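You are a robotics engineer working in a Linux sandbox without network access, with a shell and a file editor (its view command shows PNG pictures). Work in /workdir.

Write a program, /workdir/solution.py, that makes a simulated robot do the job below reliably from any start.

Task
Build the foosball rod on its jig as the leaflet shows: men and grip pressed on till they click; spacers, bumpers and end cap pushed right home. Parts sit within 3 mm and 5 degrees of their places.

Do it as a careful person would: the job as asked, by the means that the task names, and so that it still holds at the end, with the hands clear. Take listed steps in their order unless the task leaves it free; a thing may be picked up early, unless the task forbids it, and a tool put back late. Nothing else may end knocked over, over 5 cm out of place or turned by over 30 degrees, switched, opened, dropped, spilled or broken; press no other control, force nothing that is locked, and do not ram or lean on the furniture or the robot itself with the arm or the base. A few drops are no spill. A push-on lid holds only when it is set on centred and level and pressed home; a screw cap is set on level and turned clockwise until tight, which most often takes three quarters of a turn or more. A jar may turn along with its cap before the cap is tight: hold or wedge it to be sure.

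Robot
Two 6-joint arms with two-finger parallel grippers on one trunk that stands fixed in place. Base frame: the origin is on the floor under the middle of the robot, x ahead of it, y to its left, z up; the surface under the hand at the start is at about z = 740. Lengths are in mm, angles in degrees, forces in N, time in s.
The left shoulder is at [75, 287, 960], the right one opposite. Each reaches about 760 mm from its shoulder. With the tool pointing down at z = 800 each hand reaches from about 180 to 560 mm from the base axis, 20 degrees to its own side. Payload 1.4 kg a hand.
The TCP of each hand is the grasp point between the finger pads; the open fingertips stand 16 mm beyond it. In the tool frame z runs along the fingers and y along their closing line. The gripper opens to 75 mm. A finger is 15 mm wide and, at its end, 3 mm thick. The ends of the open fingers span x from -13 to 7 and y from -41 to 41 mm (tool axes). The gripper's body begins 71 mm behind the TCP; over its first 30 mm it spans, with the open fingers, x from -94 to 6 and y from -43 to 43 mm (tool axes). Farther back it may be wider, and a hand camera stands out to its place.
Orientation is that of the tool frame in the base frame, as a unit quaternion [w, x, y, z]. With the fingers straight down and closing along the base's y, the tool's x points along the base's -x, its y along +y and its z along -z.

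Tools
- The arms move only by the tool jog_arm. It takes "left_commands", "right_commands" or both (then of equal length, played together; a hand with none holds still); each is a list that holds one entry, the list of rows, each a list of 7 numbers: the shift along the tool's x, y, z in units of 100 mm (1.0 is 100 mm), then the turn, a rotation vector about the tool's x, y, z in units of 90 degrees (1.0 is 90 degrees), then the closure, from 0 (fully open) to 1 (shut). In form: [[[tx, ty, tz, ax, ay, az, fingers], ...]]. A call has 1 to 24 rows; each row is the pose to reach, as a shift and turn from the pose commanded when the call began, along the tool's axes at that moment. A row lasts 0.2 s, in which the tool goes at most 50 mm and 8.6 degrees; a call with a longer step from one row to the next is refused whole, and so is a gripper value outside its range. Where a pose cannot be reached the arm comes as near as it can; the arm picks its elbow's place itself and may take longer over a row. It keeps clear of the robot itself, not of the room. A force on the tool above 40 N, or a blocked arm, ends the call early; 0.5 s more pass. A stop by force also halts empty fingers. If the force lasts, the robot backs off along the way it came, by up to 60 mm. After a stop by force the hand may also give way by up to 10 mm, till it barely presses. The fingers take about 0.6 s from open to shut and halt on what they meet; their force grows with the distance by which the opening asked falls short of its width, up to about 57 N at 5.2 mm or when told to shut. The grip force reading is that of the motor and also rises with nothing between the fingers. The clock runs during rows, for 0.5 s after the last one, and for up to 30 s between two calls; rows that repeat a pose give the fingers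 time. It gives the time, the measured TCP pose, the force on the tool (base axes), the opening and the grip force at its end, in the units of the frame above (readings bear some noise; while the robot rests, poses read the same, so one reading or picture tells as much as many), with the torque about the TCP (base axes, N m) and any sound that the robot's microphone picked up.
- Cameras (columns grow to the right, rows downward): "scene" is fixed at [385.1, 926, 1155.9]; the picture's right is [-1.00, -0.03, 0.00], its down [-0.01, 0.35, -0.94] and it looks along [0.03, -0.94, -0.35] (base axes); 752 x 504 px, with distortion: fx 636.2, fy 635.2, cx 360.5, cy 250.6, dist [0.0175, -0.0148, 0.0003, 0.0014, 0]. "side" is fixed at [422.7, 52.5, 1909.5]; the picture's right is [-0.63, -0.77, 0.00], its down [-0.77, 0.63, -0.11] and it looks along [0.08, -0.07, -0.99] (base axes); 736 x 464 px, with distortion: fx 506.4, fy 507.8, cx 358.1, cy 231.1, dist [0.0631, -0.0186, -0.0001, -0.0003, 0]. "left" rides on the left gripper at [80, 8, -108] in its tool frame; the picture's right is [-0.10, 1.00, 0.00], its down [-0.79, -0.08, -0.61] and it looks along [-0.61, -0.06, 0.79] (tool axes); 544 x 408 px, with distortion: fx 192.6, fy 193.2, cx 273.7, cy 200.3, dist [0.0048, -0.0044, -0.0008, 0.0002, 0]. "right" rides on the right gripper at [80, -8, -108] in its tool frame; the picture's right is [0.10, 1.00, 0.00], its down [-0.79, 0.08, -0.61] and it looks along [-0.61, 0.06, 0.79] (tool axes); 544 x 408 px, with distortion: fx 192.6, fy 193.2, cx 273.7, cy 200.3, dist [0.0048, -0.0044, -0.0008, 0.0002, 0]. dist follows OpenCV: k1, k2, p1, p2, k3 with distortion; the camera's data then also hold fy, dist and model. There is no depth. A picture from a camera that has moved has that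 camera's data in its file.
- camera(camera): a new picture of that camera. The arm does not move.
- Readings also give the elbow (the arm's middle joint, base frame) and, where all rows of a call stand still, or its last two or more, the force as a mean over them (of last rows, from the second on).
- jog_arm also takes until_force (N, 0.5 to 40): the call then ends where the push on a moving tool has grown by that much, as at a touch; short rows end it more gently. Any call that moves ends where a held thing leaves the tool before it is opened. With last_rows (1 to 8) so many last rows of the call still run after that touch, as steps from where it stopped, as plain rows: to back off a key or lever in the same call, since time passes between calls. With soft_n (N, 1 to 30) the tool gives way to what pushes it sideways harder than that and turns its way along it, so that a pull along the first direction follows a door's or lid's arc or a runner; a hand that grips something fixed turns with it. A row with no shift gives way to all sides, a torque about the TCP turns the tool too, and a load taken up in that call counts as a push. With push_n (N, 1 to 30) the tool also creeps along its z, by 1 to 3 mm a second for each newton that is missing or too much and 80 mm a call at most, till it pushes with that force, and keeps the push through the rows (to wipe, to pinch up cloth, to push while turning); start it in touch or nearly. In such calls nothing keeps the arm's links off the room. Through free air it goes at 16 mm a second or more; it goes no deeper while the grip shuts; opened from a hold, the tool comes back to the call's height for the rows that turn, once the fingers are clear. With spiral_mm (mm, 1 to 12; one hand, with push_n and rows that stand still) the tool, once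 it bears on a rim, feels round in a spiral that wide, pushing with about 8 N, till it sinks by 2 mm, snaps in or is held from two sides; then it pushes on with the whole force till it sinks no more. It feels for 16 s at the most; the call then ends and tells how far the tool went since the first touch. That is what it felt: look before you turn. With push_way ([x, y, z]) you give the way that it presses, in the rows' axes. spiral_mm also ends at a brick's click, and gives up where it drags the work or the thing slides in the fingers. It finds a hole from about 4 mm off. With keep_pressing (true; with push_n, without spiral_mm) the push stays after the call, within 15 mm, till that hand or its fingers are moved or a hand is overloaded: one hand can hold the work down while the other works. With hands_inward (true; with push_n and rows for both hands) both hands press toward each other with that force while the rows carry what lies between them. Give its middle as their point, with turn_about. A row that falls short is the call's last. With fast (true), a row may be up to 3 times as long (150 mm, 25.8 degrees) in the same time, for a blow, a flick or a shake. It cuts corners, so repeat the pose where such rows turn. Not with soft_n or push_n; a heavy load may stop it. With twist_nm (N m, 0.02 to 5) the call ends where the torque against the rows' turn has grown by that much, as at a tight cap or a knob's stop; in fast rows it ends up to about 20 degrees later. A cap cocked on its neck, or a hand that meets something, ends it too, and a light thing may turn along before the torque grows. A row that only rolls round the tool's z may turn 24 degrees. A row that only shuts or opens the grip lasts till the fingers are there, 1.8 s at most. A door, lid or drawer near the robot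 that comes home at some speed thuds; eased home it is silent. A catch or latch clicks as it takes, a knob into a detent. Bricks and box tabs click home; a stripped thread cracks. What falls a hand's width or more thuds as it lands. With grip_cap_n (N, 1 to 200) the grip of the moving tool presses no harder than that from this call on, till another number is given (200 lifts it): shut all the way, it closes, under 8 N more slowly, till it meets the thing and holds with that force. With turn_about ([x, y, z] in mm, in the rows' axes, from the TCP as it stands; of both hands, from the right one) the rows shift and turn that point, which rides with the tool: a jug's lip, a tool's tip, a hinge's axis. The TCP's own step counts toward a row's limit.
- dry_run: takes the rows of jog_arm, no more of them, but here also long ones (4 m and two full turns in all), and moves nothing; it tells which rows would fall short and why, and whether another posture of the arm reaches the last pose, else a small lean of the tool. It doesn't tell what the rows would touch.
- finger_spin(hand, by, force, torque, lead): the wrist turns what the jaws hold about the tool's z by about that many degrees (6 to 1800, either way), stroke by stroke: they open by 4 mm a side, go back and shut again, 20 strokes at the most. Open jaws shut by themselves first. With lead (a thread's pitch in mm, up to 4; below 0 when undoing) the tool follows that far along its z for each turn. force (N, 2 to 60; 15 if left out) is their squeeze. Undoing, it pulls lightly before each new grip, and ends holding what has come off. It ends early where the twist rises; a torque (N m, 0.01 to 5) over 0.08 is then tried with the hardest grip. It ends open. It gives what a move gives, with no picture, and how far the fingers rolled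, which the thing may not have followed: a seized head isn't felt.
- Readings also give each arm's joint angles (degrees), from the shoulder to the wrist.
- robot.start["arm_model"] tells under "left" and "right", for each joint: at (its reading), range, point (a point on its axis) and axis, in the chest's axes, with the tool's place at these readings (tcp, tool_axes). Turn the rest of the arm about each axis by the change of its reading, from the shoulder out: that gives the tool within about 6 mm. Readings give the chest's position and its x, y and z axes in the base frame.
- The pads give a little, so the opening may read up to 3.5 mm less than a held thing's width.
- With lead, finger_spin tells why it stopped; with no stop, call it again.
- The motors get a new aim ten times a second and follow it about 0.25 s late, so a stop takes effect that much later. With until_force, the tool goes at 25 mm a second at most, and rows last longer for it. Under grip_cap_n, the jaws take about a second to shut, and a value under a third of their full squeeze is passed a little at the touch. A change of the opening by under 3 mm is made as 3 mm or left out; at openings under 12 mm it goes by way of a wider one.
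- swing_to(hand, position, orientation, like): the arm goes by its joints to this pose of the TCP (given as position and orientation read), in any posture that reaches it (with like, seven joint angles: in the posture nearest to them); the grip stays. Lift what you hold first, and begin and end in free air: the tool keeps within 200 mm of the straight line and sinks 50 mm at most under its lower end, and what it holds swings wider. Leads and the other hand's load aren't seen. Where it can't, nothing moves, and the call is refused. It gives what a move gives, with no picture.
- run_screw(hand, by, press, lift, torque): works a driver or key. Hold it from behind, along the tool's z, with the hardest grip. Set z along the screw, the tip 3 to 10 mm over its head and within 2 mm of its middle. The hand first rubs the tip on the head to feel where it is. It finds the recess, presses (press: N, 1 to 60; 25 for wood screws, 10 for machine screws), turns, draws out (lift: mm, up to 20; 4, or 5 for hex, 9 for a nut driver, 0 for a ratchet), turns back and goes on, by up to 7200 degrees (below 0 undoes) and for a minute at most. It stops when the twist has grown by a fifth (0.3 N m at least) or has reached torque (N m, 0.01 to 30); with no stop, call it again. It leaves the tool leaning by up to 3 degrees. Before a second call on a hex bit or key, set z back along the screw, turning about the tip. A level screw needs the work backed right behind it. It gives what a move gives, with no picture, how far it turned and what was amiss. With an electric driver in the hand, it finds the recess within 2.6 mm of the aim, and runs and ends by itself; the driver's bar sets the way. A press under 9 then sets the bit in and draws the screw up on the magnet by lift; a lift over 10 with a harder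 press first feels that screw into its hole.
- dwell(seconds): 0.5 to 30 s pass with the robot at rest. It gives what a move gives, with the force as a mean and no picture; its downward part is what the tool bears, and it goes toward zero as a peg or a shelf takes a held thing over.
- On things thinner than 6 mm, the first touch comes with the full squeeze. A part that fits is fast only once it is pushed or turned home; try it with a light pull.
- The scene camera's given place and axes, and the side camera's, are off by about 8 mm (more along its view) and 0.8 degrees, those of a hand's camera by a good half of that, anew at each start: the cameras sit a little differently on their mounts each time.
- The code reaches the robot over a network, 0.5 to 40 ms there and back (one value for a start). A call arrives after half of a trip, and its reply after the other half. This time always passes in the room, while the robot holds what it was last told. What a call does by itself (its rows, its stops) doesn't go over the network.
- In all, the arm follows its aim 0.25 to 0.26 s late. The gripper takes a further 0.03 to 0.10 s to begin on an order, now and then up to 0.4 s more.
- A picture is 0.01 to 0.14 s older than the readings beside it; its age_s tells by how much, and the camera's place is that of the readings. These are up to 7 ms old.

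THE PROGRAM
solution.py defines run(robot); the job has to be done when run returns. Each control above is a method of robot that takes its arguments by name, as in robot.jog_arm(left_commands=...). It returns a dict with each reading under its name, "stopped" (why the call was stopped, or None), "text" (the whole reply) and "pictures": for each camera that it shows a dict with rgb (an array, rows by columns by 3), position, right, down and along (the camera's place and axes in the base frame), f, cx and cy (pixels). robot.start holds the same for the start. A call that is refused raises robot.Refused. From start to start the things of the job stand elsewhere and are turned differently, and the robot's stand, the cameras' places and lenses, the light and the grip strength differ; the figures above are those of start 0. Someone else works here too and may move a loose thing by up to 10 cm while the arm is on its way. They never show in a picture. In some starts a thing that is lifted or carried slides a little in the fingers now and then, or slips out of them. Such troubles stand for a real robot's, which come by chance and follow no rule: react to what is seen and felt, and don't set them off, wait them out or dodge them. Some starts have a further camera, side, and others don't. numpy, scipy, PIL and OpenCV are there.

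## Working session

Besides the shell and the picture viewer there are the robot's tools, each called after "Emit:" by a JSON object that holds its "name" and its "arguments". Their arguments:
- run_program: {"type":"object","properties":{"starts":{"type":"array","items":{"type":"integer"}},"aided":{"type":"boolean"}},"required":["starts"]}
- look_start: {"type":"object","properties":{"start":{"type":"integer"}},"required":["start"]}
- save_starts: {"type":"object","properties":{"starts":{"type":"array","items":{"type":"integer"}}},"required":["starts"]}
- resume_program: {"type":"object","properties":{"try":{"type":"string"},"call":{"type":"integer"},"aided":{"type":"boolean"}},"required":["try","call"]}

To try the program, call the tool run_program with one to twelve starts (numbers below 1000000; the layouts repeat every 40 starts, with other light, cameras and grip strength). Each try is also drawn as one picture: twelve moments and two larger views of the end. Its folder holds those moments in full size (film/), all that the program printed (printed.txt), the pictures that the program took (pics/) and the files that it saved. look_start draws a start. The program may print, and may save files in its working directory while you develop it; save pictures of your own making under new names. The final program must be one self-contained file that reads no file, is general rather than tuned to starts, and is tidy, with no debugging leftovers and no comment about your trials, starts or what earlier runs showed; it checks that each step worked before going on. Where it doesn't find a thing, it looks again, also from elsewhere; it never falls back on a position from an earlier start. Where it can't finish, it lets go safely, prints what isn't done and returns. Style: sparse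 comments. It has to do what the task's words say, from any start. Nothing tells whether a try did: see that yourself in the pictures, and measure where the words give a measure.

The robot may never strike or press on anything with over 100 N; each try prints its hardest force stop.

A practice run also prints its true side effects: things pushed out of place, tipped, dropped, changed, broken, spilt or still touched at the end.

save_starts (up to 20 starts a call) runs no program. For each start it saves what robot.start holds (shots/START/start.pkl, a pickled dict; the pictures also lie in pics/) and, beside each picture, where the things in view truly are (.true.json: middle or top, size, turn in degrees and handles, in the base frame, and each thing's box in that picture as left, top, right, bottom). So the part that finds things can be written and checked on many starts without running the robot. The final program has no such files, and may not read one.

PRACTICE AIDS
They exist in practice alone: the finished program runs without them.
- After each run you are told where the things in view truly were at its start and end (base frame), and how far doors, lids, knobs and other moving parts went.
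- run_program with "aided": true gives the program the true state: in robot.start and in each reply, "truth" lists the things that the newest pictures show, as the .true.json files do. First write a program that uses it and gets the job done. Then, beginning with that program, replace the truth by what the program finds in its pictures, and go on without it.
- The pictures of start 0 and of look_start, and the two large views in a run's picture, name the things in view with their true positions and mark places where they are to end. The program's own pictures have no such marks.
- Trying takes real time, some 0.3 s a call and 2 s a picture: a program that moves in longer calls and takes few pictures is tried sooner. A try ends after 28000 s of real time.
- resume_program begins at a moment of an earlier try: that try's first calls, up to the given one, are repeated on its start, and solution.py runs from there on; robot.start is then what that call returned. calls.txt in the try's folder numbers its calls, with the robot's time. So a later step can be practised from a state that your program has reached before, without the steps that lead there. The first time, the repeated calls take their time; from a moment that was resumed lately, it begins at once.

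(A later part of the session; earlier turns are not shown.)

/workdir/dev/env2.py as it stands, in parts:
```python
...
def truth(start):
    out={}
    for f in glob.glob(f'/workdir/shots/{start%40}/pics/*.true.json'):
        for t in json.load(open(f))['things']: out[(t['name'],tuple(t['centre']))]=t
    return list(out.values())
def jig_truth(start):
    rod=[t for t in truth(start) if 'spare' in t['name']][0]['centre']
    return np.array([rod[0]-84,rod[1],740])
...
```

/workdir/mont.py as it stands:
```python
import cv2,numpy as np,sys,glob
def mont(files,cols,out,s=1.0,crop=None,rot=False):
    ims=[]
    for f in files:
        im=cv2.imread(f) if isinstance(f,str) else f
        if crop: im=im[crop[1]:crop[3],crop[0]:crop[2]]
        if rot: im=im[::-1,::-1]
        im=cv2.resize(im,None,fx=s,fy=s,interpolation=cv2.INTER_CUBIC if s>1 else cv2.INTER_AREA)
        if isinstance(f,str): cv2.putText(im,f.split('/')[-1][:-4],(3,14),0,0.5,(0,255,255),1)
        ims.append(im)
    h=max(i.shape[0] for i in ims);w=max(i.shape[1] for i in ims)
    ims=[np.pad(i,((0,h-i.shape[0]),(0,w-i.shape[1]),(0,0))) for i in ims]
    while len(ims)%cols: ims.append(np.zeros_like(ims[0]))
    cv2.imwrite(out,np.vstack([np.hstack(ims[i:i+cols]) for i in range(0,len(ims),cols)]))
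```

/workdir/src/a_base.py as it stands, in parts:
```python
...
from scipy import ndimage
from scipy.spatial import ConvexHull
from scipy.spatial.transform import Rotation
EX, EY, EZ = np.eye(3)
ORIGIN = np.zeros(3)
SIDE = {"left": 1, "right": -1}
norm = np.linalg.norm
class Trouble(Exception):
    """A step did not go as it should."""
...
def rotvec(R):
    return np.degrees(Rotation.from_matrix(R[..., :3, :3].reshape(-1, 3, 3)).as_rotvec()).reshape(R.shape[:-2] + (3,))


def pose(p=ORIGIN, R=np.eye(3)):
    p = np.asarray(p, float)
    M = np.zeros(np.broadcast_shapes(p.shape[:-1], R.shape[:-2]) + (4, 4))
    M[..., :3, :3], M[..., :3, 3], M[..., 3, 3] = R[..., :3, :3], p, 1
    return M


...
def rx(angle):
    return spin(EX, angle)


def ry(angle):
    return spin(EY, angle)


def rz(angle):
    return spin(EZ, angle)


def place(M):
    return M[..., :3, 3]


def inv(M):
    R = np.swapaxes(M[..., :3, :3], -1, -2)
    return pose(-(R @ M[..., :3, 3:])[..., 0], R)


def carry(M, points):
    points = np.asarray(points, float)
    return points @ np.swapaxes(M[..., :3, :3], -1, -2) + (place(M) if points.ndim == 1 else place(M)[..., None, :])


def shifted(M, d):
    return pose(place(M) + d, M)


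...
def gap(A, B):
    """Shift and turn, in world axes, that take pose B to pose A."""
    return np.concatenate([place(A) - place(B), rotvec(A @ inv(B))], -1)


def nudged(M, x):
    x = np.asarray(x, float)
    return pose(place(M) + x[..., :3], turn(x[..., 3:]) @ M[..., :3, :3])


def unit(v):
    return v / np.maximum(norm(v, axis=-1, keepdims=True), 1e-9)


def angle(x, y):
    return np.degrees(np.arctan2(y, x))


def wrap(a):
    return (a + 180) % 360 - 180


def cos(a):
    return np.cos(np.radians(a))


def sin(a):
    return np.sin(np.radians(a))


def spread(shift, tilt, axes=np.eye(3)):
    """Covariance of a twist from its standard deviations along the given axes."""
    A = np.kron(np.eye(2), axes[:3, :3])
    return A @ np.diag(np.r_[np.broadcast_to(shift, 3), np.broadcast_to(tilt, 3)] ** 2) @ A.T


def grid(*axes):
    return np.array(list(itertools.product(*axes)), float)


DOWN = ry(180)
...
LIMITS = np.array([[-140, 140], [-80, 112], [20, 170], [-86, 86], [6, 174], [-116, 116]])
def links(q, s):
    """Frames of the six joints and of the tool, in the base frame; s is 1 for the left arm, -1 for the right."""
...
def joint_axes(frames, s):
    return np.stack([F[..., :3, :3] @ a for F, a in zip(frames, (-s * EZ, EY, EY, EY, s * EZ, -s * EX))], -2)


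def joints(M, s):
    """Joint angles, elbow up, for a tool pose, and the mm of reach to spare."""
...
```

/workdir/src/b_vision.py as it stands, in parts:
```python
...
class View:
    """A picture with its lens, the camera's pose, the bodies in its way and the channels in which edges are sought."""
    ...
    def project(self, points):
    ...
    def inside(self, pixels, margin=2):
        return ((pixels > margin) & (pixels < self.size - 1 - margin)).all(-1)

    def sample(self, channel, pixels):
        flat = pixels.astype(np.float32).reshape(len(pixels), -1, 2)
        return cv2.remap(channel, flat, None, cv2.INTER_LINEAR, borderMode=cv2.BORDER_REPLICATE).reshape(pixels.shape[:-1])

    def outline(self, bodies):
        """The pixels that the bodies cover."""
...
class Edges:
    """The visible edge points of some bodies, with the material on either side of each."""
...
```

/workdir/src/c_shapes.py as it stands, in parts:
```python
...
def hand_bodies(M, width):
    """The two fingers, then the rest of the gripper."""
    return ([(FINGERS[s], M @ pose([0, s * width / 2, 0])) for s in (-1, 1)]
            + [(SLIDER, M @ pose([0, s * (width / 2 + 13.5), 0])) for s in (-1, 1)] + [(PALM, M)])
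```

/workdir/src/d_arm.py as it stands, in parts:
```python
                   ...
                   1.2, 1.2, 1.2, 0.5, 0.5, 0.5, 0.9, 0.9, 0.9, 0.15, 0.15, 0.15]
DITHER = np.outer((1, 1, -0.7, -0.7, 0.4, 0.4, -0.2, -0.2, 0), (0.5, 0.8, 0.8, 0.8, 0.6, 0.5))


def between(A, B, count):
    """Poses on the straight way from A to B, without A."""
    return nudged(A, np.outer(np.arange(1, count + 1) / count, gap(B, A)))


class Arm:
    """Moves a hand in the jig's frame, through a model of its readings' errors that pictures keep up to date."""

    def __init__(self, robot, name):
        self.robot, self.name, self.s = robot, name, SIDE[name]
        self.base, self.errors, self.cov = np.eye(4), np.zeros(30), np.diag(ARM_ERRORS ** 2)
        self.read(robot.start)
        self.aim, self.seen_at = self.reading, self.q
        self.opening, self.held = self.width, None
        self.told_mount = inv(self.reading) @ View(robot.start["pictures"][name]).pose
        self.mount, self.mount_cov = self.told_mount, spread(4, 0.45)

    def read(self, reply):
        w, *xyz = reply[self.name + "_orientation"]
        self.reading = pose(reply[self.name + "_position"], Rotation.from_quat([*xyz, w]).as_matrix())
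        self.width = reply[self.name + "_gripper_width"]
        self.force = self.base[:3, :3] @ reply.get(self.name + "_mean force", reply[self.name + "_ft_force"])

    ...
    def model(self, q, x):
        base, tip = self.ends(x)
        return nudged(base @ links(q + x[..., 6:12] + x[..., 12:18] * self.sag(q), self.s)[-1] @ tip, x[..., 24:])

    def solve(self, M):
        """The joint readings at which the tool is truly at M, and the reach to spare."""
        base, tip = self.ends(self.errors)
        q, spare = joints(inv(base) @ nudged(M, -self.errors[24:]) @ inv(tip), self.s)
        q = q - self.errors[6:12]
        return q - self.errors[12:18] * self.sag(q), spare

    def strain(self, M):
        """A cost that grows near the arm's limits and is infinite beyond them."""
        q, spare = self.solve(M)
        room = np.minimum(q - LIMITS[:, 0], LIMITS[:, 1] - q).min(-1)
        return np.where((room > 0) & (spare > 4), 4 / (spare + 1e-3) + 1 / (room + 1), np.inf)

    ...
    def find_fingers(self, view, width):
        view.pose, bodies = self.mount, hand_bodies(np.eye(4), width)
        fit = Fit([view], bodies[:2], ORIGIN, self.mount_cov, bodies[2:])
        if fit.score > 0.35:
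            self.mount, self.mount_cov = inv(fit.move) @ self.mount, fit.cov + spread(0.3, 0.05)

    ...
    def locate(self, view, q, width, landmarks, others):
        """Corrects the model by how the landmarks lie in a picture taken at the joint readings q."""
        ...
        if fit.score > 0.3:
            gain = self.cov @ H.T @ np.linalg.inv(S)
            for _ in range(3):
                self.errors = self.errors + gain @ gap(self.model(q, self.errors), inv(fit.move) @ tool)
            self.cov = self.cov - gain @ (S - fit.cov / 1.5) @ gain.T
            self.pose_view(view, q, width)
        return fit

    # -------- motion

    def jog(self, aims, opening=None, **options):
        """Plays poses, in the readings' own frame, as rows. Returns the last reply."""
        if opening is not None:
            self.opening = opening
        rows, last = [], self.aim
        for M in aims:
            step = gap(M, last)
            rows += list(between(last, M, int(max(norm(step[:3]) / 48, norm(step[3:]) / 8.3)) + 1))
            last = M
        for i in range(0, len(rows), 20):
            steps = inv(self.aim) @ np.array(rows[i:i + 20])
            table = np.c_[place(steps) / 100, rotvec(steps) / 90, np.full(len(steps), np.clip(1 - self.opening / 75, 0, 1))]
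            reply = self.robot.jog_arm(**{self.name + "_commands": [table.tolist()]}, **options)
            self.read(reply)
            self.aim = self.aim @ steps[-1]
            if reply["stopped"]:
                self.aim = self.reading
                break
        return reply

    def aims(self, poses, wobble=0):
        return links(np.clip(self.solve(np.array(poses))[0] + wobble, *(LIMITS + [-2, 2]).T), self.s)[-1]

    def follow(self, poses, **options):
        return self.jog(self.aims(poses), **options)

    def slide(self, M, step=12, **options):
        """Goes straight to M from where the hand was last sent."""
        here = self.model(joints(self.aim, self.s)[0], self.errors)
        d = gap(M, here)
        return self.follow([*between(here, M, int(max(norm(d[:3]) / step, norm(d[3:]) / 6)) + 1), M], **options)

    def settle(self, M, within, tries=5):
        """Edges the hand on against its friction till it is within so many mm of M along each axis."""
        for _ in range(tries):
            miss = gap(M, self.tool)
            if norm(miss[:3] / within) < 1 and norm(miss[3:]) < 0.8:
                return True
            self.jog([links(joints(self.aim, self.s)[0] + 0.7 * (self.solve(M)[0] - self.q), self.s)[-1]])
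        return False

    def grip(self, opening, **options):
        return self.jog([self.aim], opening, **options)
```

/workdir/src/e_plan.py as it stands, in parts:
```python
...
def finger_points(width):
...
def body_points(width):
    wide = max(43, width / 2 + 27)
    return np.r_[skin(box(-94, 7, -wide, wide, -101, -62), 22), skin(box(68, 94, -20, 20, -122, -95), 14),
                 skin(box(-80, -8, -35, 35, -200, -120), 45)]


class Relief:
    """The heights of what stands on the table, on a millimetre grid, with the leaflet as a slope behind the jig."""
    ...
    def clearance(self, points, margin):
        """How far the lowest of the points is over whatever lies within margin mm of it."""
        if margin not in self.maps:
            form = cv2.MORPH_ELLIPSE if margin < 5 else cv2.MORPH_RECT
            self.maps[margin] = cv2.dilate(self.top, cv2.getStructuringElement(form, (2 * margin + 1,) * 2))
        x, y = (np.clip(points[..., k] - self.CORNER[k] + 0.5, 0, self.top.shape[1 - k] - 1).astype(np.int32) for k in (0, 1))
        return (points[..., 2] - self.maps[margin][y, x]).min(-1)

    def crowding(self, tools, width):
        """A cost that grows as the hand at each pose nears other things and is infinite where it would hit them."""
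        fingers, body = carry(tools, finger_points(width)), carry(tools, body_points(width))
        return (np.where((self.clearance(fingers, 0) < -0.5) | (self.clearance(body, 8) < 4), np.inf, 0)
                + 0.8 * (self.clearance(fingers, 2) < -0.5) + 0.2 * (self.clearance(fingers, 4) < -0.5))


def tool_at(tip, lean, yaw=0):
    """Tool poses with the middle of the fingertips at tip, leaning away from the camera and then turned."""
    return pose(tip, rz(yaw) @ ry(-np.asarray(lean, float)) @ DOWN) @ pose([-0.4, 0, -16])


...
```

```bash
cd /workdir/src && python3 - <<'EOF'
s=open('d_arm.py').read()
i=s.index("    # -------- motion")
s=s[:i]+'''    # -------- motion

    def give(self, q, force):
        """How far beyond q the soft joints have to be sent for the tool to press with that force."""
        frames = links(q, self.s)
        levers = place(frames[-1])[..., None, :] - np.stack([place(F) for F in frames[:6]], -2)
        force = np.asarray(force, float) @ self.base[:3, :3]
        return np.degrees((np.cross(levers, force[..., None, :]) * joint_axes(frames, self.s)).sum(-1) / 1000 / STIFFNESS)

    def orders(self, poses, force=ORIGIN):
        """The joint angles to ask for."""
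        q = np.clip(self.solve(np.array(poses))[0], *(LIMITS + [-1, 1]).T)
        return q + self.give(q, force + EZ * self.load) + self.trim

    def way(self, M, step=12):
        """Poses on the straight way from where the hand was last sent to M."""
        d = gap(M, self.goal)
        return [*between(self.goal, M, int(max(norm(d[:3]) / step, norm(d[3:]) / 6)) + 1), M]

    def follow(self, poses, force=ORIGIN, wobble=0, **options):
        self.goal = poses[-1]
        return play({self: self.orders(poses, force) + wobble}, **options)

    def slide(self, M, step=12, **options):
        return self.follow(self.way(M, step), **options)

    def grip(self, opening, **options):
        self.opening = opening
        return play({self: [joints(self.aim, self.s)[0]]}, **options)

    def stay(self):
        """Takes the place where the hand is as the one where it should be."""
        self.goal, self.trim = self.tool, np.zeros(6)


def play(tracks, **options):
    """Plays joint angles, as many for each arm, as rows. Returns the last reply."""
    arms = list(tracks)
    rows, last = [], np.array([arm.aim for arm in arms])
    for aims in np.stack([links(np.array(tracks[arm]), arm.s)[-1] for arm in arms], 1):
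        step = gap(aims, last)
        count = int(max(norm(step[:, :3], axis=1).max() / 47, norm(step[:, 3:], axis=1).max() / 8.3)) + 1
        rows += [nudged(last, step * (k + 1) / count) for k in range(count)]
        last = aims
    for i in range(0, len(rows), 24):
        commands = {}
        for k, arm in enumerate(arms):
            steps = inv(arm.aim) @ np.array(rows[i:i + 24])[:, k]
            closure = np.full(len(steps), np.clip(1 - arm.opening / 75, 0, 1))
            commands[arm.name + "_commands"] = [np.c_[place(steps) / 100, rotvec(steps) / 90, closure].tolist()]
        reply = arms[0].robot.jog_arm(**commands, **options)
        for arm, aim in zip(arms, rows[i:i + 24][-1]):
            arm.read(reply)
            arm.aim = aim
            if reply["stopped"]:
                arm.aim = arm.reading
                arm.stay()
        if reply["stopped"]:
            print("  STOP", reply["stopped"][:150])  #D
            break
    return reply


def settle(goals, within, tries=5):
    """Edges the hands on against their friction till they are within so many mm of their goals along each axis."""
    for k in range(tries + 1):
        misses = np.array([gap(M, arm.tool) for arm, M in goals.items()])
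        if k == tries or (norm(misses[:, :3] / within, axis=1).max() < 1 and norm(misses[:, 3:], axis=1).max() < 1):
            print("    settle", k, misses.round(1).tolist())  #D
            return
        for arm, M in goals.items():
            q, there = arm.q, arm.solve(M)[0]
            arm.trim += 0.7 * (there - q) - (there - arm.solve(arm.goal)[0]) * 0.5
            arm.goal = M
        play({arm: arm.orders([M]) for arm, M in goals.items()})
'''
s=s.replace('''DITHER = np.outer((1, 1, -0.7, -0.7, 0.4, 0.4, -0.2, -0.2, 0), (0.5, 0.8, 0.8, 0.8, 0.6, 0.5))
''','''STIFFNESS = np.array([80, 80, 80, 10, 10, 10])  # N m a radian
''')
s=s.replace('''        self.opening, self.held = self.width, None
''','''        self.opening, self.load, self.held, self.in_hand = self.width, 0.0, None, None
        self.stay()
''')
open('d_arm.py','w').write(s)

s=open('e_plan.py').read()
i=s.index("def tool_at")
s=s[:i]+'''def tool_at(tip, lean, yaw=0, tilt=0):
    """Tool poses with the middle of the fingertips at tip, leaning away from the camera, tilted sideways and turned."""
    return pose(tip, rz(yaw) @ rx(tilt) @ ry(-np.asarray(lean, float)) @ DOWN) @ pose([-0.4, 0, -16])


def access(arm, tools, relief, openings):
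    """The cost of bringing the open hand down to each pose."""
    cost = arm.strain(tools)
    good = np.isfinite(cost)
    if good.any():
        cost[good] += arm.strain(shifted(tools[good], EZ * 40))
    openings = np.broadcast_to(openings, cost.shape)
    for opening in np.unique(openings):
        good = np.isfinite(cost) & (openings == opening)
        if good.any():
            cost[good] += relief.crowding(tools[good], opening)
    return cost


class Grasps:
    """Ways to take a thing: tool poses in its frame, costs, openings, and which of them suit its fitting."""

    def __init__(self, *families):
        columns = zip(*([tools, *np.broadcast_arrays(*rest, tools[:, 0, 0])[:3]] for tools, *rest in families))
        self.tools, self.costs, self.openings, self.final = map(np.concatenate, columns)


def shell_grasps(kind):
    """Best across the torso with the camera over the foot, clear of walls and rod; else askew, or by legs or foot."""
    floor = -14 if kind == "plain" else 0
    lean = np.array([0, 6, 12, 20, 28, 35, 41, 46, 50])
    x = -1 + 0 * lean if kind == "plain" else np.interp(lean, (0, 35, 50), (-17, -10.5, -10))
    tips = np.c_[x, 0 * x, floor + (1.5 if kind == "plain" else 2.5) + 6.6 * sin(lean)]
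    families = [(tool_at(tips, lean), np.abs(lean - 20) / 100 + extra, opening, True) for opening, extra in ((44, 0), (37, 0.5))]
    for x, width, extra in ((-4, 30, 0.1), (-36, 20, 0.8), (-66, 22, 1.6)):
        for skew in (0, 20, 35, 50):
            lean, yaw, way = grid((-20, -10, 0, 12, 25, 36, 45, 52), (0, 180), {-skew, skew}).T
            tips = np.c_[x + 0 * lean, 0 * lean, floor + 1.5 + 6.6 * np.abs(sin(lean))]
            opening = min(75, round((width + 16 * sin(skew)) / cos(skew) + 11))
            families.append((tool_at(tips, lean, yaw + way), np.abs(lean - 10) / 100 + extra + skew / 15, opening, False))
    return Grasps(*families)


GRASPS = {kind: shell_grasps(kind) for kind in ("plain", "striped")}


def hand_points(arm):
    """Points on the hand and what it holds, in the tool's frame."""
    points = [finger_points(max(arm.width, arm.opening))[::3], body_points(75)]
    return np.vstack(points + ([carry(arm.in_hand, arm.held.shape.hull)] if arm.held else []))


def route(arm, M, relief):
    """Poses that lead up, across and down to M, high enough to pass over everything."""
    here, points = arm.goal, hand_points(arm)
    qa, qb = arm.solve(here)[0], arm.solve(M)[0]
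    count = int(max(norm(place(M) - place(here)) / 40, np.abs(qb - qa).max() / 7)) + 2
    share = (0.5 - 0.5 * cos(np.arange(count + 1) * 180 / count)) * 0.4 + np.linspace(0, 0.6, count + 1)
    path = pose(place(here) + np.outer(share, place(M) - place(here)), arm.model(qa + np.outer(share, qb - qa), arm.errors))
    lack = 22 - relief.clearance(carry(path, points), 16)
    if lack.max() > 0:
        path[:, 2, 3] = np.maximum(path[:, 2, 3], (path[:, 2, 3] + lack)[lack > 0].max())
    up, down = (int(d / 22 + 0.8) for d in (path[0, 2, 3] - here[2, 3], path[-1, 2, 3] - M[2, 3]))
    return [*(between(here, path[0], up) if up else []), *path, *([path[-1], *between(path[-1], M, down)] if down else []), M, M]


def viewpoint(arm, point, distance, relief, yaws=(0, -30, 30)):
    """A tool pose whose camera sees the point from as steeply above as the arm allows."""
    lean, yaw, far = grid(np.arange(-15, 46, 7.5), yaws, (1, 1.2)).T
    R = rz(yaw) @ ry(-lean) @ DOWN
    sight = R[:, :3, :3] @ arm.mount[:3, :3] @ unit(np.array([0, -0.33, 1]))
    tools = pose(point - sight * (distance * far)[:, None] - R[:, :3, :3] @ place(arm.mount), R)
    cost = arm.strain(tools) + np.abs(lean) / 40 + np.abs(yaw - yaws[0]) / 150 + (far - 1) * 3
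    cost[relief.clearance(carry(tools, hand_points(arm)), 16) < 15] = np.inf
    return tools[cost.argmin()] if np.isfinite(cost.min()) else None
'''
open('e_plan.py','w').write(s)
EOF
cat > f_find.py <<'EOF'


# ---------------------------------------------------------------- finding things

class Thing:
    def __init__(self, kind, M):
        self.kind, self.shape, self.pose, self.fitted = kind, SHAPES[kind], M, False

    @property
    def body(self):
        return self.shape, self.pose


def find_jig(view):
    """Poses of the jig in the base frame that suit the view, best first."""
    bodies = [(JIG, np.eye(4)), (ROD, ROD_REST)]
    gx, gy = (cv2.Sobel(view.bright, cv2.CV_32F, *d) / 8 for d in ((1, 0), (0, 1)))
    a, b = (cv2.GaussianBlur(c / (gx * gx + gy * gy + 0.02 ** 2), (0, 0), 1.5) for c in (gx * gx - gy * gy, 2 * gx * gy))
    trials = grid(np.arange(-60, 61, 6), np.arange(-72, 73, 8), (-16, 0, 16), (-2.4, -0.8, 0.8, 2.4))
    found = []
    for x, y in grid((480, 600, 720), (-130, 20, 170)):
        edges = Edges(view, [(s, pose([x, y, 740]) @ M) for s, M in bodies], most=300)
        if len(edges.uv) > 100:
            poses, (u, v) = pose(trials[:, :3] + [x, y, 740], rz(trials[:, 3])), edges.across.T
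            uv = view.project(carry(poses, edges.points - [x, y, 740]))
            score = ((view.sample(a, uv) * (u * u - v * v) + view.sample(b, uv) * 2 * u * v) * view.inside(uv)).mean(1)
            found.append((score.max(), poses[score.argmax()]))
    fits = [(Fit([view], [(s, J @ M) for s, M in bodies], place(J), spread((10, 10, 8), (0.8, 0.8, 1)), most=500), J)
            for _, J in sorted(found, key=lambda f: -f[0])[:4]]
    return [fit.move @ J for fit, J in sorted(fits, key=lambda f: -f[0].score)]


def colours(view):
    """How red, white and black each pixel is, from 0 to 1, against the colour of the wood."""
    if not hasattr(view, "masks"):
        uv = view.project(grid(np.arange(-210, 70, 8), np.arange(-560, 561, 8), [0]))
        view.free = 1 - cv2.dilate(view.outline(view.hand), np.ones((5, 5))).astype(np.float32)
        u, v = uv[view.inside(uv)].astype(int).T
        rgb = cv2.GaussianBlur(view.rgb.astype(np.float32), (0, 0), 0.6)
        wood = rgb[v, u][view.free[v, u] > 0]
        r, g, b = np.moveaxis(rgb / np.median(wood if len(wood) > 20 else rgb.reshape(-1, 3), 0), 2, 0) + 0.03
        view.masks = {RED: np.clip((r / g - 1.2) / 0.25, 0, 1) * np.clip((r - 0.25) / 0.1, 0, 1),
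                      WHITE: np.clip((b / r - 1.2) / 0.2, 0, 1) * np.clip((b - 1.0) / 0.3, 0, 1),
                      BLACK: np.clip((b / r - 1.1) / 0.2, 0, 1) * np.clip((0.72 - r) / 0.2, 0, 1)}
    return view.masks


def plan_view(views, material, z, step):
    """The share of that colour at each place on the table, as seen on the plane at height z, and the places."""
    xs, ys = np.arange(-300, 170, step), np.arange(-680, 680, step)
    points = np.stack([*np.meshgrid(xs, ys), np.full((len(ys), len(xs)), z)], -1)
    total, weight = 0, 1e-12
    for view in views:
        uv, mask = view.project(points), colours(view)[material]
        far = norm(points - view.eye, axis=-1)
        w = view.inside(uv) * view.sample(view.free, uv) * (view.eye[2] / far) ** 4 * (300 / far) ** 2
        total, weight = total + w * view.sample(mask, uv), weight + w
    return (total / weight).astype(np.float32), points


def find_shells(views, others, known=()):
    """The shells that lie flat on the table and aren't among the known ones."""
    red, points = plan_view(views, RED, 8, 2.5)
    white = plan_view(views, WHITE, 14, 2.5)[0]
    for thing in known:
        for part in thing.shape.parts:
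            corners = (carry(thing.pose, part) - points[0, 0])[:, :2] / 2.5
            cv2.fillConvexPoly(red, cv2.convexHull(np.round(corners).astype(np.int32)), 0)
    red = np.maximum(red, white * (cv2.dilate(red, np.ones((7, 7))) > 0.6))
    forms, scores = [], []
    for yaw in range(0, 360, 6):
        form = np.zeros((69, 69), np.uint8)
        for part in SHAPES["plain"].parts:
            cv2.fillConvexPoly(form, cv2.convexHull(np.round((carry(rz(yaw), part)[:, :2] / 2.5 + 34) * 8).astype(np.int32)), 1, shift=3)
        forms.append(form)
        scores.append(cv2.filter2D(red, -1, (form * 1.6 - 0.6 * cv2.dilate(form, np.ones((7, 7)))) / form.sum(), borderType=0))
    scores, found = np.array(scores), []
    while scores.max() > 0.42 and len(found) < 12:
        k, j, i = np.unravel_index(scores.argmax(), scores.shape)
        M = pose(points[j, i] * [1, 1, 0], rz(6 * k))
        stripes = (carry(M, grid((-11, 10.5), np.arange(-9, 10, 3), [0])) - points[0, 0])[:, 1::-1] / 2.5
        striped = ndimage.map_coordinates(cv2.dilate(white, np.ones((3, 3))), stripes.T, order=1).mean() > 0.3
        thing = Thing("striped", M) if striped else Thing("plain", shifted(M, EZ * 14))
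        best = sorted(views, key=lambda v: norm(v.eye - place(M)))[:2]
        fit = Fit(best, [thing.body], carry(M, [-18, 0, 7]), spread((4, 4, 1), (1, 1, 4)), [*others, *(t.body for t in [*known, *found])], most=300)
        print(f"   shell {thing.kind} {place(M)[:2]} {6 * k} match {scores.max():.2f} fit {fit.score:.2f} {fit.count} {fit.x.round(1)}")  #D
        thing.pose = fit.move @ thing.pose
        found.append(thing)
        taken = np.zeros_like(red)
        taken[j, i] = 1
        taken = cv2.filter2D(taken, -1, forms[k][::-1, ::-1].astype(np.float32), borderType=0)
        j0, j1 = max(j - 70, 0), j + 70
        for form, score in zip(forms, scores):
            score[j0:j1] -= 2 * cv2.filter2D(taken[j0:j1], -1, form / form.sum(), borderType=0)
    return found
EOF
cat > g_job.py <<'EOF'


# ---------------------------------------------------------------- the job

SEATS = pose(np.c_[0 * NESTS, NESTS, 0 * NESTS + AXIS])


class Job:
    def __init__(self, robot):
        self.robot, self.arms = robot, [Arm(robot, name) for name in SIDE]
        self.things, self.rod, self.busy = [], ROD_REST, None

    # -------- seeing

    def bodies(self, but=()):
        held = [arm.held for arm in self.arms]
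        return [(JIG, np.eye(4)), (ROD, self.rod), *(t.body for t in self.things if t not in but and t not in held)]

    def relief(self, *but):
        return Relief(self.bodies(but))

    def look(self, arm, slack=None):
        """Takes a picture, and from it how the held thing sits and where the hand is."""
        view, bodies = arm.view(), self.bodies()
        if arm.held:
            view.pose, view.hand = arm.mount, hand_bodies(np.eye(4), arm.width)
            fit = Fit([view], [(arm.held.shape, arm.in_hand)], np.array([0, 0, 9.0]), slack if slack is not None else spread((1.5, 0.5, 1.5), (1, 3, 1)))
            print(f"    in hand {fit.score:.2f} {fit.count} {fit.x.round(1)}")  #D
            arm.sure = fit.score
            if fit.score > 0.3:
                arm.in_hand = fit.move @ arm.in_hand
        fit = arm.locate(view, arm.q, arm.width, bodies[:2], bodies[2:])
        print(f"    look {arm.name} {fit.score:.2f} {fit.count} {fit.x.round(1)} sd {np.sqrt(np.diag(fit.cov))[:3].round(2)}")  #D
        if arm.held:
            arm.held.pose = arm.tool @ arm.in_hand
        return view

    def survey(self):
        """Finds the jig, how each arm errs, and the loose parts."""
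        jig = find_jig(View(self.robot.start["pictures"]["scene"]))[0]
        print("jig", place(jig).round())  #D
        views = []
        for arm in self.arms:
            arm.base = inv(jig)
            arm.stay()
        for arm in self.arms:
            shots = []
            for y, opening in ((110, 75), (290, 30), (440, 55)):
                self.travel(arm, viewpoint(arm, np.array([-70, y * arm.s, 0]), 320, self.relief()), opening)
                shots.append((arm.view(), arm.q, arm.width))
                arm.find_fingers(shots[-1][0], arm.width)
            print("mount", gap(arm.mount, arm.told_mount).round(1))  #D
            for shot in shots + shots[:1]:
                fit = arm.locate(*shot, self.bodies(), [])
                print(f"    survey {arm.name} {fit.score:.2f} {fit.count} {fit.x.round(1)}")  #D
            views += [shot[0] for shot in shots]
            arm.stay()
        self.things = find_shells(views, self.bodies())

    def refind(self, thing, view):
        fit = Fit([view], [thing.body], carry(thing.pose, thing.shape.hull.mean(0)), spread((3, 3, 0.7), (1, 1, 3)), self.bodies([thing]))
        print(f"    refind {fit.score:.2f} {fit.count} {fit.x.round(1)}")  #D
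        if fit.score < 0.4:
            raise Trouble("not where it was")
        thing.pose = fit.move @ thing.pose

    # -------- moving

    def park(self, arm):
        home = arm.base @ pose([270, 390 * arm.s, 960], DOWN)
        if norm(place(home) - place(arm.goal)) > 30:
            arm.trim = np.zeros(6)
            arm.follow(route(arm, home, self.relief()))

    def travel(self, arm, M, opening=None):
        for other in self.arms:
            if other is not arm and arm.s * (M[1, 3] - other.goal[1, 3]) < 330:
                self.park(other)
        path = route(arm, M, self.relief())
        if opening is not None:
            arm.opening = opening
        arm.trim = np.zeros(6)
        if arm.follow(path)["stopped"]:
            raise Trouble("stopped on the way")
        miss = arm.solve(M)[0] - arm.q
        print("    travel", gap(arm.tool, M).round(1))  #D
        if np.abs(miss).max() > 1.2:
            arm.aim = arm.reading
            arm.stay()

    def pick(self, arm, thing, grasp, opening):
        tool = thing.pose @ grasp
        self.travel(arm, shifted(tool @ pose([0, 0, -25]), EZ * 35), opening)
        self.refind(thing, self.look(arm))
        tool = thing.pose @ grasp
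        arm.slide(shifted(tool, EZ * 18), 20)
        self.refind(thing, self.look(arm))
        tool = thing.pose @ grasp
        settle({arm: shifted(tool, EZ * 18)}, (1.2, 1.2, 4), 2)
        arm.slide(tool, 6)
        settle({arm: tool}, (1.5, 2, 1.5), 2)
        reply = arm.grip(0)
        print("    gripped", arm.width, reply[arm.name + "_gripper_force"], gap(arm.tool, tool).round(1))  #D
        if arm.width < 10:
            raise Trouble("grip is empty")
        arm.held, arm.in_hand = thing, inv(arm.tool) @ thing.pose
        arm.trim = np.zeros(6)
        arm.slide(shifted(tool, EZ * 30))
        self.look(arm, spread((2, 2, 2), (2, 4, 2 + abs(angle(*np.abs(grasp[1::-1, 1]))) * 0.6)))

    def let_go(self, arm, opening):
        thing = arm.held
        thing.pose = arm.tool @ arm.in_hand
        arm.stay()
        arm.follow([arm.goal])
        arm.grip(opening)
        arm.held = None
        arm.follow([*arm.way(shifted(arm.goal, EZ * 20), 7)[:-1], *[shifted(arm.goal @ pose([0, 0, -15]), EZ * 35)] * 2])
        return thing

    def put_down(self, arm, spot):
        self.travel(arm, shifted(spot @ inv(arm.in_hand), EZ * 20))
        self.look(arm)
        arm.slide(shifted(spot @ inv(arm.in_hand), -EZ * 4), 6)
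        thing = self.let_go(arm, arm.width + 12)
        self.refind(thing, self.look(arm))

    # -------- shells

    def seat_costs(self, kind, arm, grasps, seats):
        """The cost of fitting a shell in each seat with each grasp."""
        return access(arm, seats[:, None] @ grasps, Relief([]), 38)

    def staging(self, arm, thing, grasps, seats):
        """The best of these grasps and the best place on the table, for taking the shell anew and fitting it."""
        relief, final = self.relief(thing), GRASPS[thing.kind].final & (GRASPS[thing.kind].openings > 40)
        x, y, yaw = grid((-150, -135, -120, -80, -30), np.arange(-440, 441, 20), (0, -20, 20, -45, 45, -75, 75)).T
        spots = pose(np.c_[x, y, 0 * x + 14 * (thing.kind == "plain")], rz(yaw))
        feet = carry(spots, np.r_[thing.shape.hull[::3], thing.shape.middles])
        free = (relief.clearance(feet * [1, 1, 0], 8) > -0.5) & (feet[..., 0].min(1) > -222)
        spots, yaw, tools = spots[free], yaw[free], GRASPS[thing.kind].tools[final]
        onward = np.min([(access(a, spots[:, None] @ tools, relief, 44) + self.seat_costs(thing.kind, a, tools, seats).min(0)).min(1)
                         for a in self.arms], 0) + np.abs(yaw) / 200 + norm(place(spots) - place(thing.pose), axis=1) / 2000
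        spots, onward = spots[np.argsort(onward)[:200]], np.sort(onward)[:200]
        return spots, access(arm, spots[:, None] @ grasps, relief, 44) + np.minimum(onward, 6)[:, None]

    def next_shell(self, kind, free):
        """Picks the shell, hand and grasp that cost least on the way to one of the free seats."""
        G, seats, options = GRASPS[kind], SEATS[free], []
        shells = [t for t in self.things if t.kind == kind and not t.fitted]
        picks = {(t, arm): access(arm, t.pose @ G.tools, self.relief(t), G.openings) + G.costs for t in shells for arm in self.arms}
        fits = {arm: np.where(G.final, self.seat_costs(kind, arm, G.tools, seats), np.inf) for arm in self.arms}
        table = np.array([np.min([(picks[t, arm] + fits[arm]).min(1) for arm in self.arms], 0) for t in shells])
        rows, columns = linear_sum_assignment(np.minimum(table, 4))
        k = table[rows, columns].argmin()
        if table[rows[k], columns[k]] < 4:
            thing, j = shells[rows[k]], columns[k]
            arm = min(self.arms, key=lambda a: (picks[thing, a] + fits[a][j]).min())
            return thing, arm, (picks[thing, arm] + fits[arm][j]).argmin(), free[j]
        thing = min(shells, key=lambda t: min(picks[t, arm].min() for arm in self.arms))
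        for arm in self.arms:
            best = np.argsort(picks[thing, arm])[:16]
            best = best[np.isfinite(picks[thing, arm][best])]
            if len(best):
                cost = self.staging(arm, thing, G.tools[best], seats)[1].min(0) + picks[thing, arm][best]
                options.append((cost.min(), thing, arm, best[cost.argmin()], None))
        if not options:
            raise Trouble(f"a {kind} shell is out of reach")
        return min(options, key=lambda o: o[0])[1:]

    def fit_shells(self, kind):
        free = list(range(5))
        while free:
            checkpoint(self, locals())  #D
            thing, arm, k, j = self.next_shell(kind, free)
            G = GRASPS[kind]
            print(f"{kind} at {place(thing.pose)[:2].round()} {angle(*thing.pose[:2, 0]):.0f} {arm.name} grasp {k} -> {j}")  #D
            self.pick(arm, thing, G.tools[k], G.openings[k])
            if j is None:
                spots, cost = self.staging(arm, thing, inv(arm.in_hand)[None], SEATS[free])
                print("    stage at", place(spots[cost.argmin()]), angle(*spots[cost.argmin()][:2, 0]), cost.min())  #D
                self.put_down(arm, spots[cost.argmin()])
            else:
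                self.seat_shell(arm, SEATS[j])
                free.remove(j)

    def seat_shell(self, arm, seat):
        thing = arm.held
        self.travel(arm, shifted(seat @ inv(arm.in_hand), EZ * 22))
        self.look(arm)
        over = shifted(seat, EZ * 7)
        arm.slide(over @ inv(arm.in_hand), 6)
        for _ in range(3):
            settle({arm: over @ inv(arm.in_hand)}, (0.6, 0.6, 2.5), 4)
            self.look(arm)
            miss = gap(thing.pose, over)
            print("    over", miss.round(1))  #D
            if norm(miss[:2]) < 0.8:
                break
        tool = seat @ inv(arm.in_hand)
        arm.follow(arm.way(tool, 2.5) + [tool] * 2, np.outer(np.r_[np.zeros(len(arm.way(tool, 2.5))), 2, 3], -EZ))
        print("    down", gap(arm.tool @ arm.in_hand, seat).round(1), arm.force.round(1))  #D
        self.look(arm)
        print("    seen", gap(thing.pose, seat).round(1))  #D
        self.let_go(arm, 38)
        thing.fitted = True
        self.refind(thing, self.look(arm))
        print("    left at", gap(thing.pose, seat).round(1))  #D


def run(robot):
    job = Job(robot)
    job.survey()
    job.fit_shells("plain")
    checkpoint(job, {})  #D
EOF
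sed -i 's/^from scipy.spatial import ConvexHull/from scipy.optimize import linear_sum_assignment\nfrom scipy.spatial import ConvexHull/' a_base.py
cat > ../dev/z_dev.py <<'EOF'


# ---- dev only: recorder and checkpoints
import pickle as _pk, time as _time, os as _os, traceback as _tb
np.set_printoptions(precision=2, suppress=True, linewidth=200)
class Recorder:
    def __init__(self, robot):
        self._r, self.start, self.n, self.t = robot, robot.start, 0, 0
        self.Refused = robot.Refused
        self.f = open('log.pkl', 'wb'); _pk.dump(('start', {}, dict(robot.start)), self.f)
    def __getattr__(self, name):
        if name.startswith('_'): raise AttributeError(name)
        def call(**kw):
            self.n += 1
            r = getattr(self._r, name)(**kw)
            _pk.dump((name, kw, dict(r)), self.f); self.f.flush()
            self.t = r.get('time', self.t)
            for line in r['text'].split('\n'):
                if 'sound' in line or 'click' in line or 'thud' in line: print('    HEARD', self.n, line[:120])
            if name == 'camera': print(f'    [pic {self.n}]', end='')
            return r
        return call
REC = None
class _P(_pk.Pickler):
    def persistent_id(self, o):
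        if isinstance(o, Recorder): return 'robot'
        if isinstance(o, Shape): return [k for k in SHAPES if SHAPES[k] is o][0]
        if isinstance(o, type) and o.__name__ in ('Job', 'Arm', 'Thing', 'View'): return 'C' + o.__name__
class _U(_pk.Unpickler):
    def persistent_load(self, k):
        return REC if k == 'robot' else globals()[k[1:]] if k[0] == 'C' else SHAPES[k]
def checkpoint(job, _=None):
    if REC is None: return
    print(f'== checkpoint {REC.n} t={REC.t} cpu={_time.process_time():.0f}')
    with open(f'cp{REC.n}.pkl', 'wb') as f: _P(f).dump(job)
def restore(path):
    return _U(open(path, 'rb')).load()
_run = run
def run(robot):
    global REC
    REC = Recorder(robot)
    try:
        (globals().get('experiment') or _run)(REC)
    except Exception:
        print(_tb.format_exc()[-1500:])
    print(f'== end {REC.n} t={REC.t} cpu={_time.process_time():.0f}')
EOF
cat > ../build.py <<'EOF'
import sys,glob,re
src=''.join(open(f).read() for f in sorted(glob.glob('/workdir/src/[a-y]_*.py')))
if sys.argv[1:]==['final']:
    src=''.join(l for l in src.splitlines(True) if not l.rstrip().endswith('#D'))
else:
    src+=open('/workdir/dev/z_dev.py').read()
    for f in sys.argv[1:]: src+='\n'+open(f).read()
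compile(src,'solution.py','exec')
open('/workdir/solution.py','w').write(src); print(len(src.splitlines()),'lines')
EOF
cd /workdir && python3 build.py && cd dev && cat > u6.py <<'EOF'
exec(open('/workdir/dev/env2.py').read())
# shell finder and arm model on the old log
log=pickle.load(open('/workdir/runs/005_start28/log.pkl','rb'))
print(type(log),len(log),type(log[0]), log[0].keys() if isinstance(log[0],dict) else [type(x) for x in log[0]])
for n in (13,21):
    v=View(shot(n)['pictures']['scene']); t=time.time(); print([gap(M,pose(jig_truth(n))).round() for M in find_jig(v)],time.time()-t)
EOF
python3 u6.py
```

```text
1177 lines
<class 'list'> 26 <class 'tuple'> [<class 'dict'>, <class 'dict'>]
[array([-6.,  5., 19.,  1., -0.,  0.]), array([ -5., 130.,  19.,   1.,  -0.,   1.]), array([  -3., -112.,   16.,    1.,   -0.,    0.]), array([ 55., 252., -10.,  -0.,  -0.,  -1.])] 2.247140407562256
[array([ 4., -9., 15., -0., -0., -0.]), array([ 12., -23.,  11.,  -1.,  -1.,  -1.]), array([ 49., -89.,  -5.,  -0.,  -0.,  -2.]), array([ 72.,  16., -19.,  -2.,   0.,  -3.])] 2.044797420501709
```

```bash
cd /workdir/dev && cat > u6.py <<'EOF'
exec(open('/workdir/dev/env2.py').read())
class R: pass
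for run_,n in (('005_start28',28),('006_start24',24)):
    log=pickle.load(open(f'/workdir/runs/{run_}/log.pkl','rb'))
    r=R(); r.start=shot(n); job=Job(r); jig=find_jig(View(r.start['pictures']['scene']))[0]; views=[]
    for arm in job.arms:
        arm.base=inv(jig); shots=[]
        for a,b in log:
            pic=b if 'rgb' in b else None
            if pic is None: print(b.keys()); break
            v=View(pic); arm.read(a)
            if norm(v.eye-place(arm.reading))>140: continue
            shots.append((v,arm.q,arm.width))
            if len(shots)<4: arm.find_fingers(v,arm.width)
        print(arm.name,len(shots),gap(arm.mount,arm.told_mount))
        for s in shots:
            t=time.time(); f=arm.locate(*s,job.bodies(),[]); print('  %.2f %d %.1fs'%(f.score,f.count,time.time()-t),f.x,s[0].eye.round())
        views+=[s[0] for s in shots if s[0].eye[2]>170]
    t=time.time(); th=find_shells(views,job.bodies()); print(time.time()-t)
    T=[t for t in truth(n) if 'shell' in t['name']]
    for t in th:
        c=carry(t.pose,[-17.8,0,0])+jig_truth(n); u=min(T,key=lambda u:norm(u['centre'][:2]-c[:2]))
        print(t.kind,u['name'][:5],(c-u['centre'])[:2].round(1),wrap(angle(*t.pose[:2,0])-u['yaw']-90).round(1))
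    ims=[np.dstack([plan_view(views,m,8,2)[0].T[::-1,::-1]*255 for m in (BLACK,WHITE,RED)]).astype(np.uint8)]
    cv2.imwrite(f'/workdir/v/p{n}.png',ims[0])
mont(['/workdir/v/p28.png','/workdir/v/p24.png'],1,'/workdir/v/a.png',1.5)
EOF
python3 u6.py
```

```text
dict_keys(['stopped', 'text', 'taken', 'pictures'])
left 0 [0. 0. 0. 0. 0. 0.]
dict_keys(['stopped', 'text', 'taken', 'pictures'])
right 0 [0. 0. 0. 0. 0. 0.]Traceback (most recent call last):
  File "/workdir/dev/u6.py", line 19, in <module>
    t=time.time(); th=find_shells(views,job.bodies()); print(time.time()-t)
                      ~~~~~~~~~~~^^^^^^^^^^^^^^^^^^^^
  File "/workdir/src/f_find.py", line 63, in find_shells
    red, points = plan_view(views, RED, 8, 2.5)
                  ~~~~~~~~~^^^^^^^^^^^^^^^^^^^^
  File "/workdir/src/f_find.py", line 58, in plan_view
    return (total / weight).astype(np.float32), points
           ^^^^^^^^^^^^^^^^^^^^^^^
AttributeError: 'float' object has no attribute 'astype'
```

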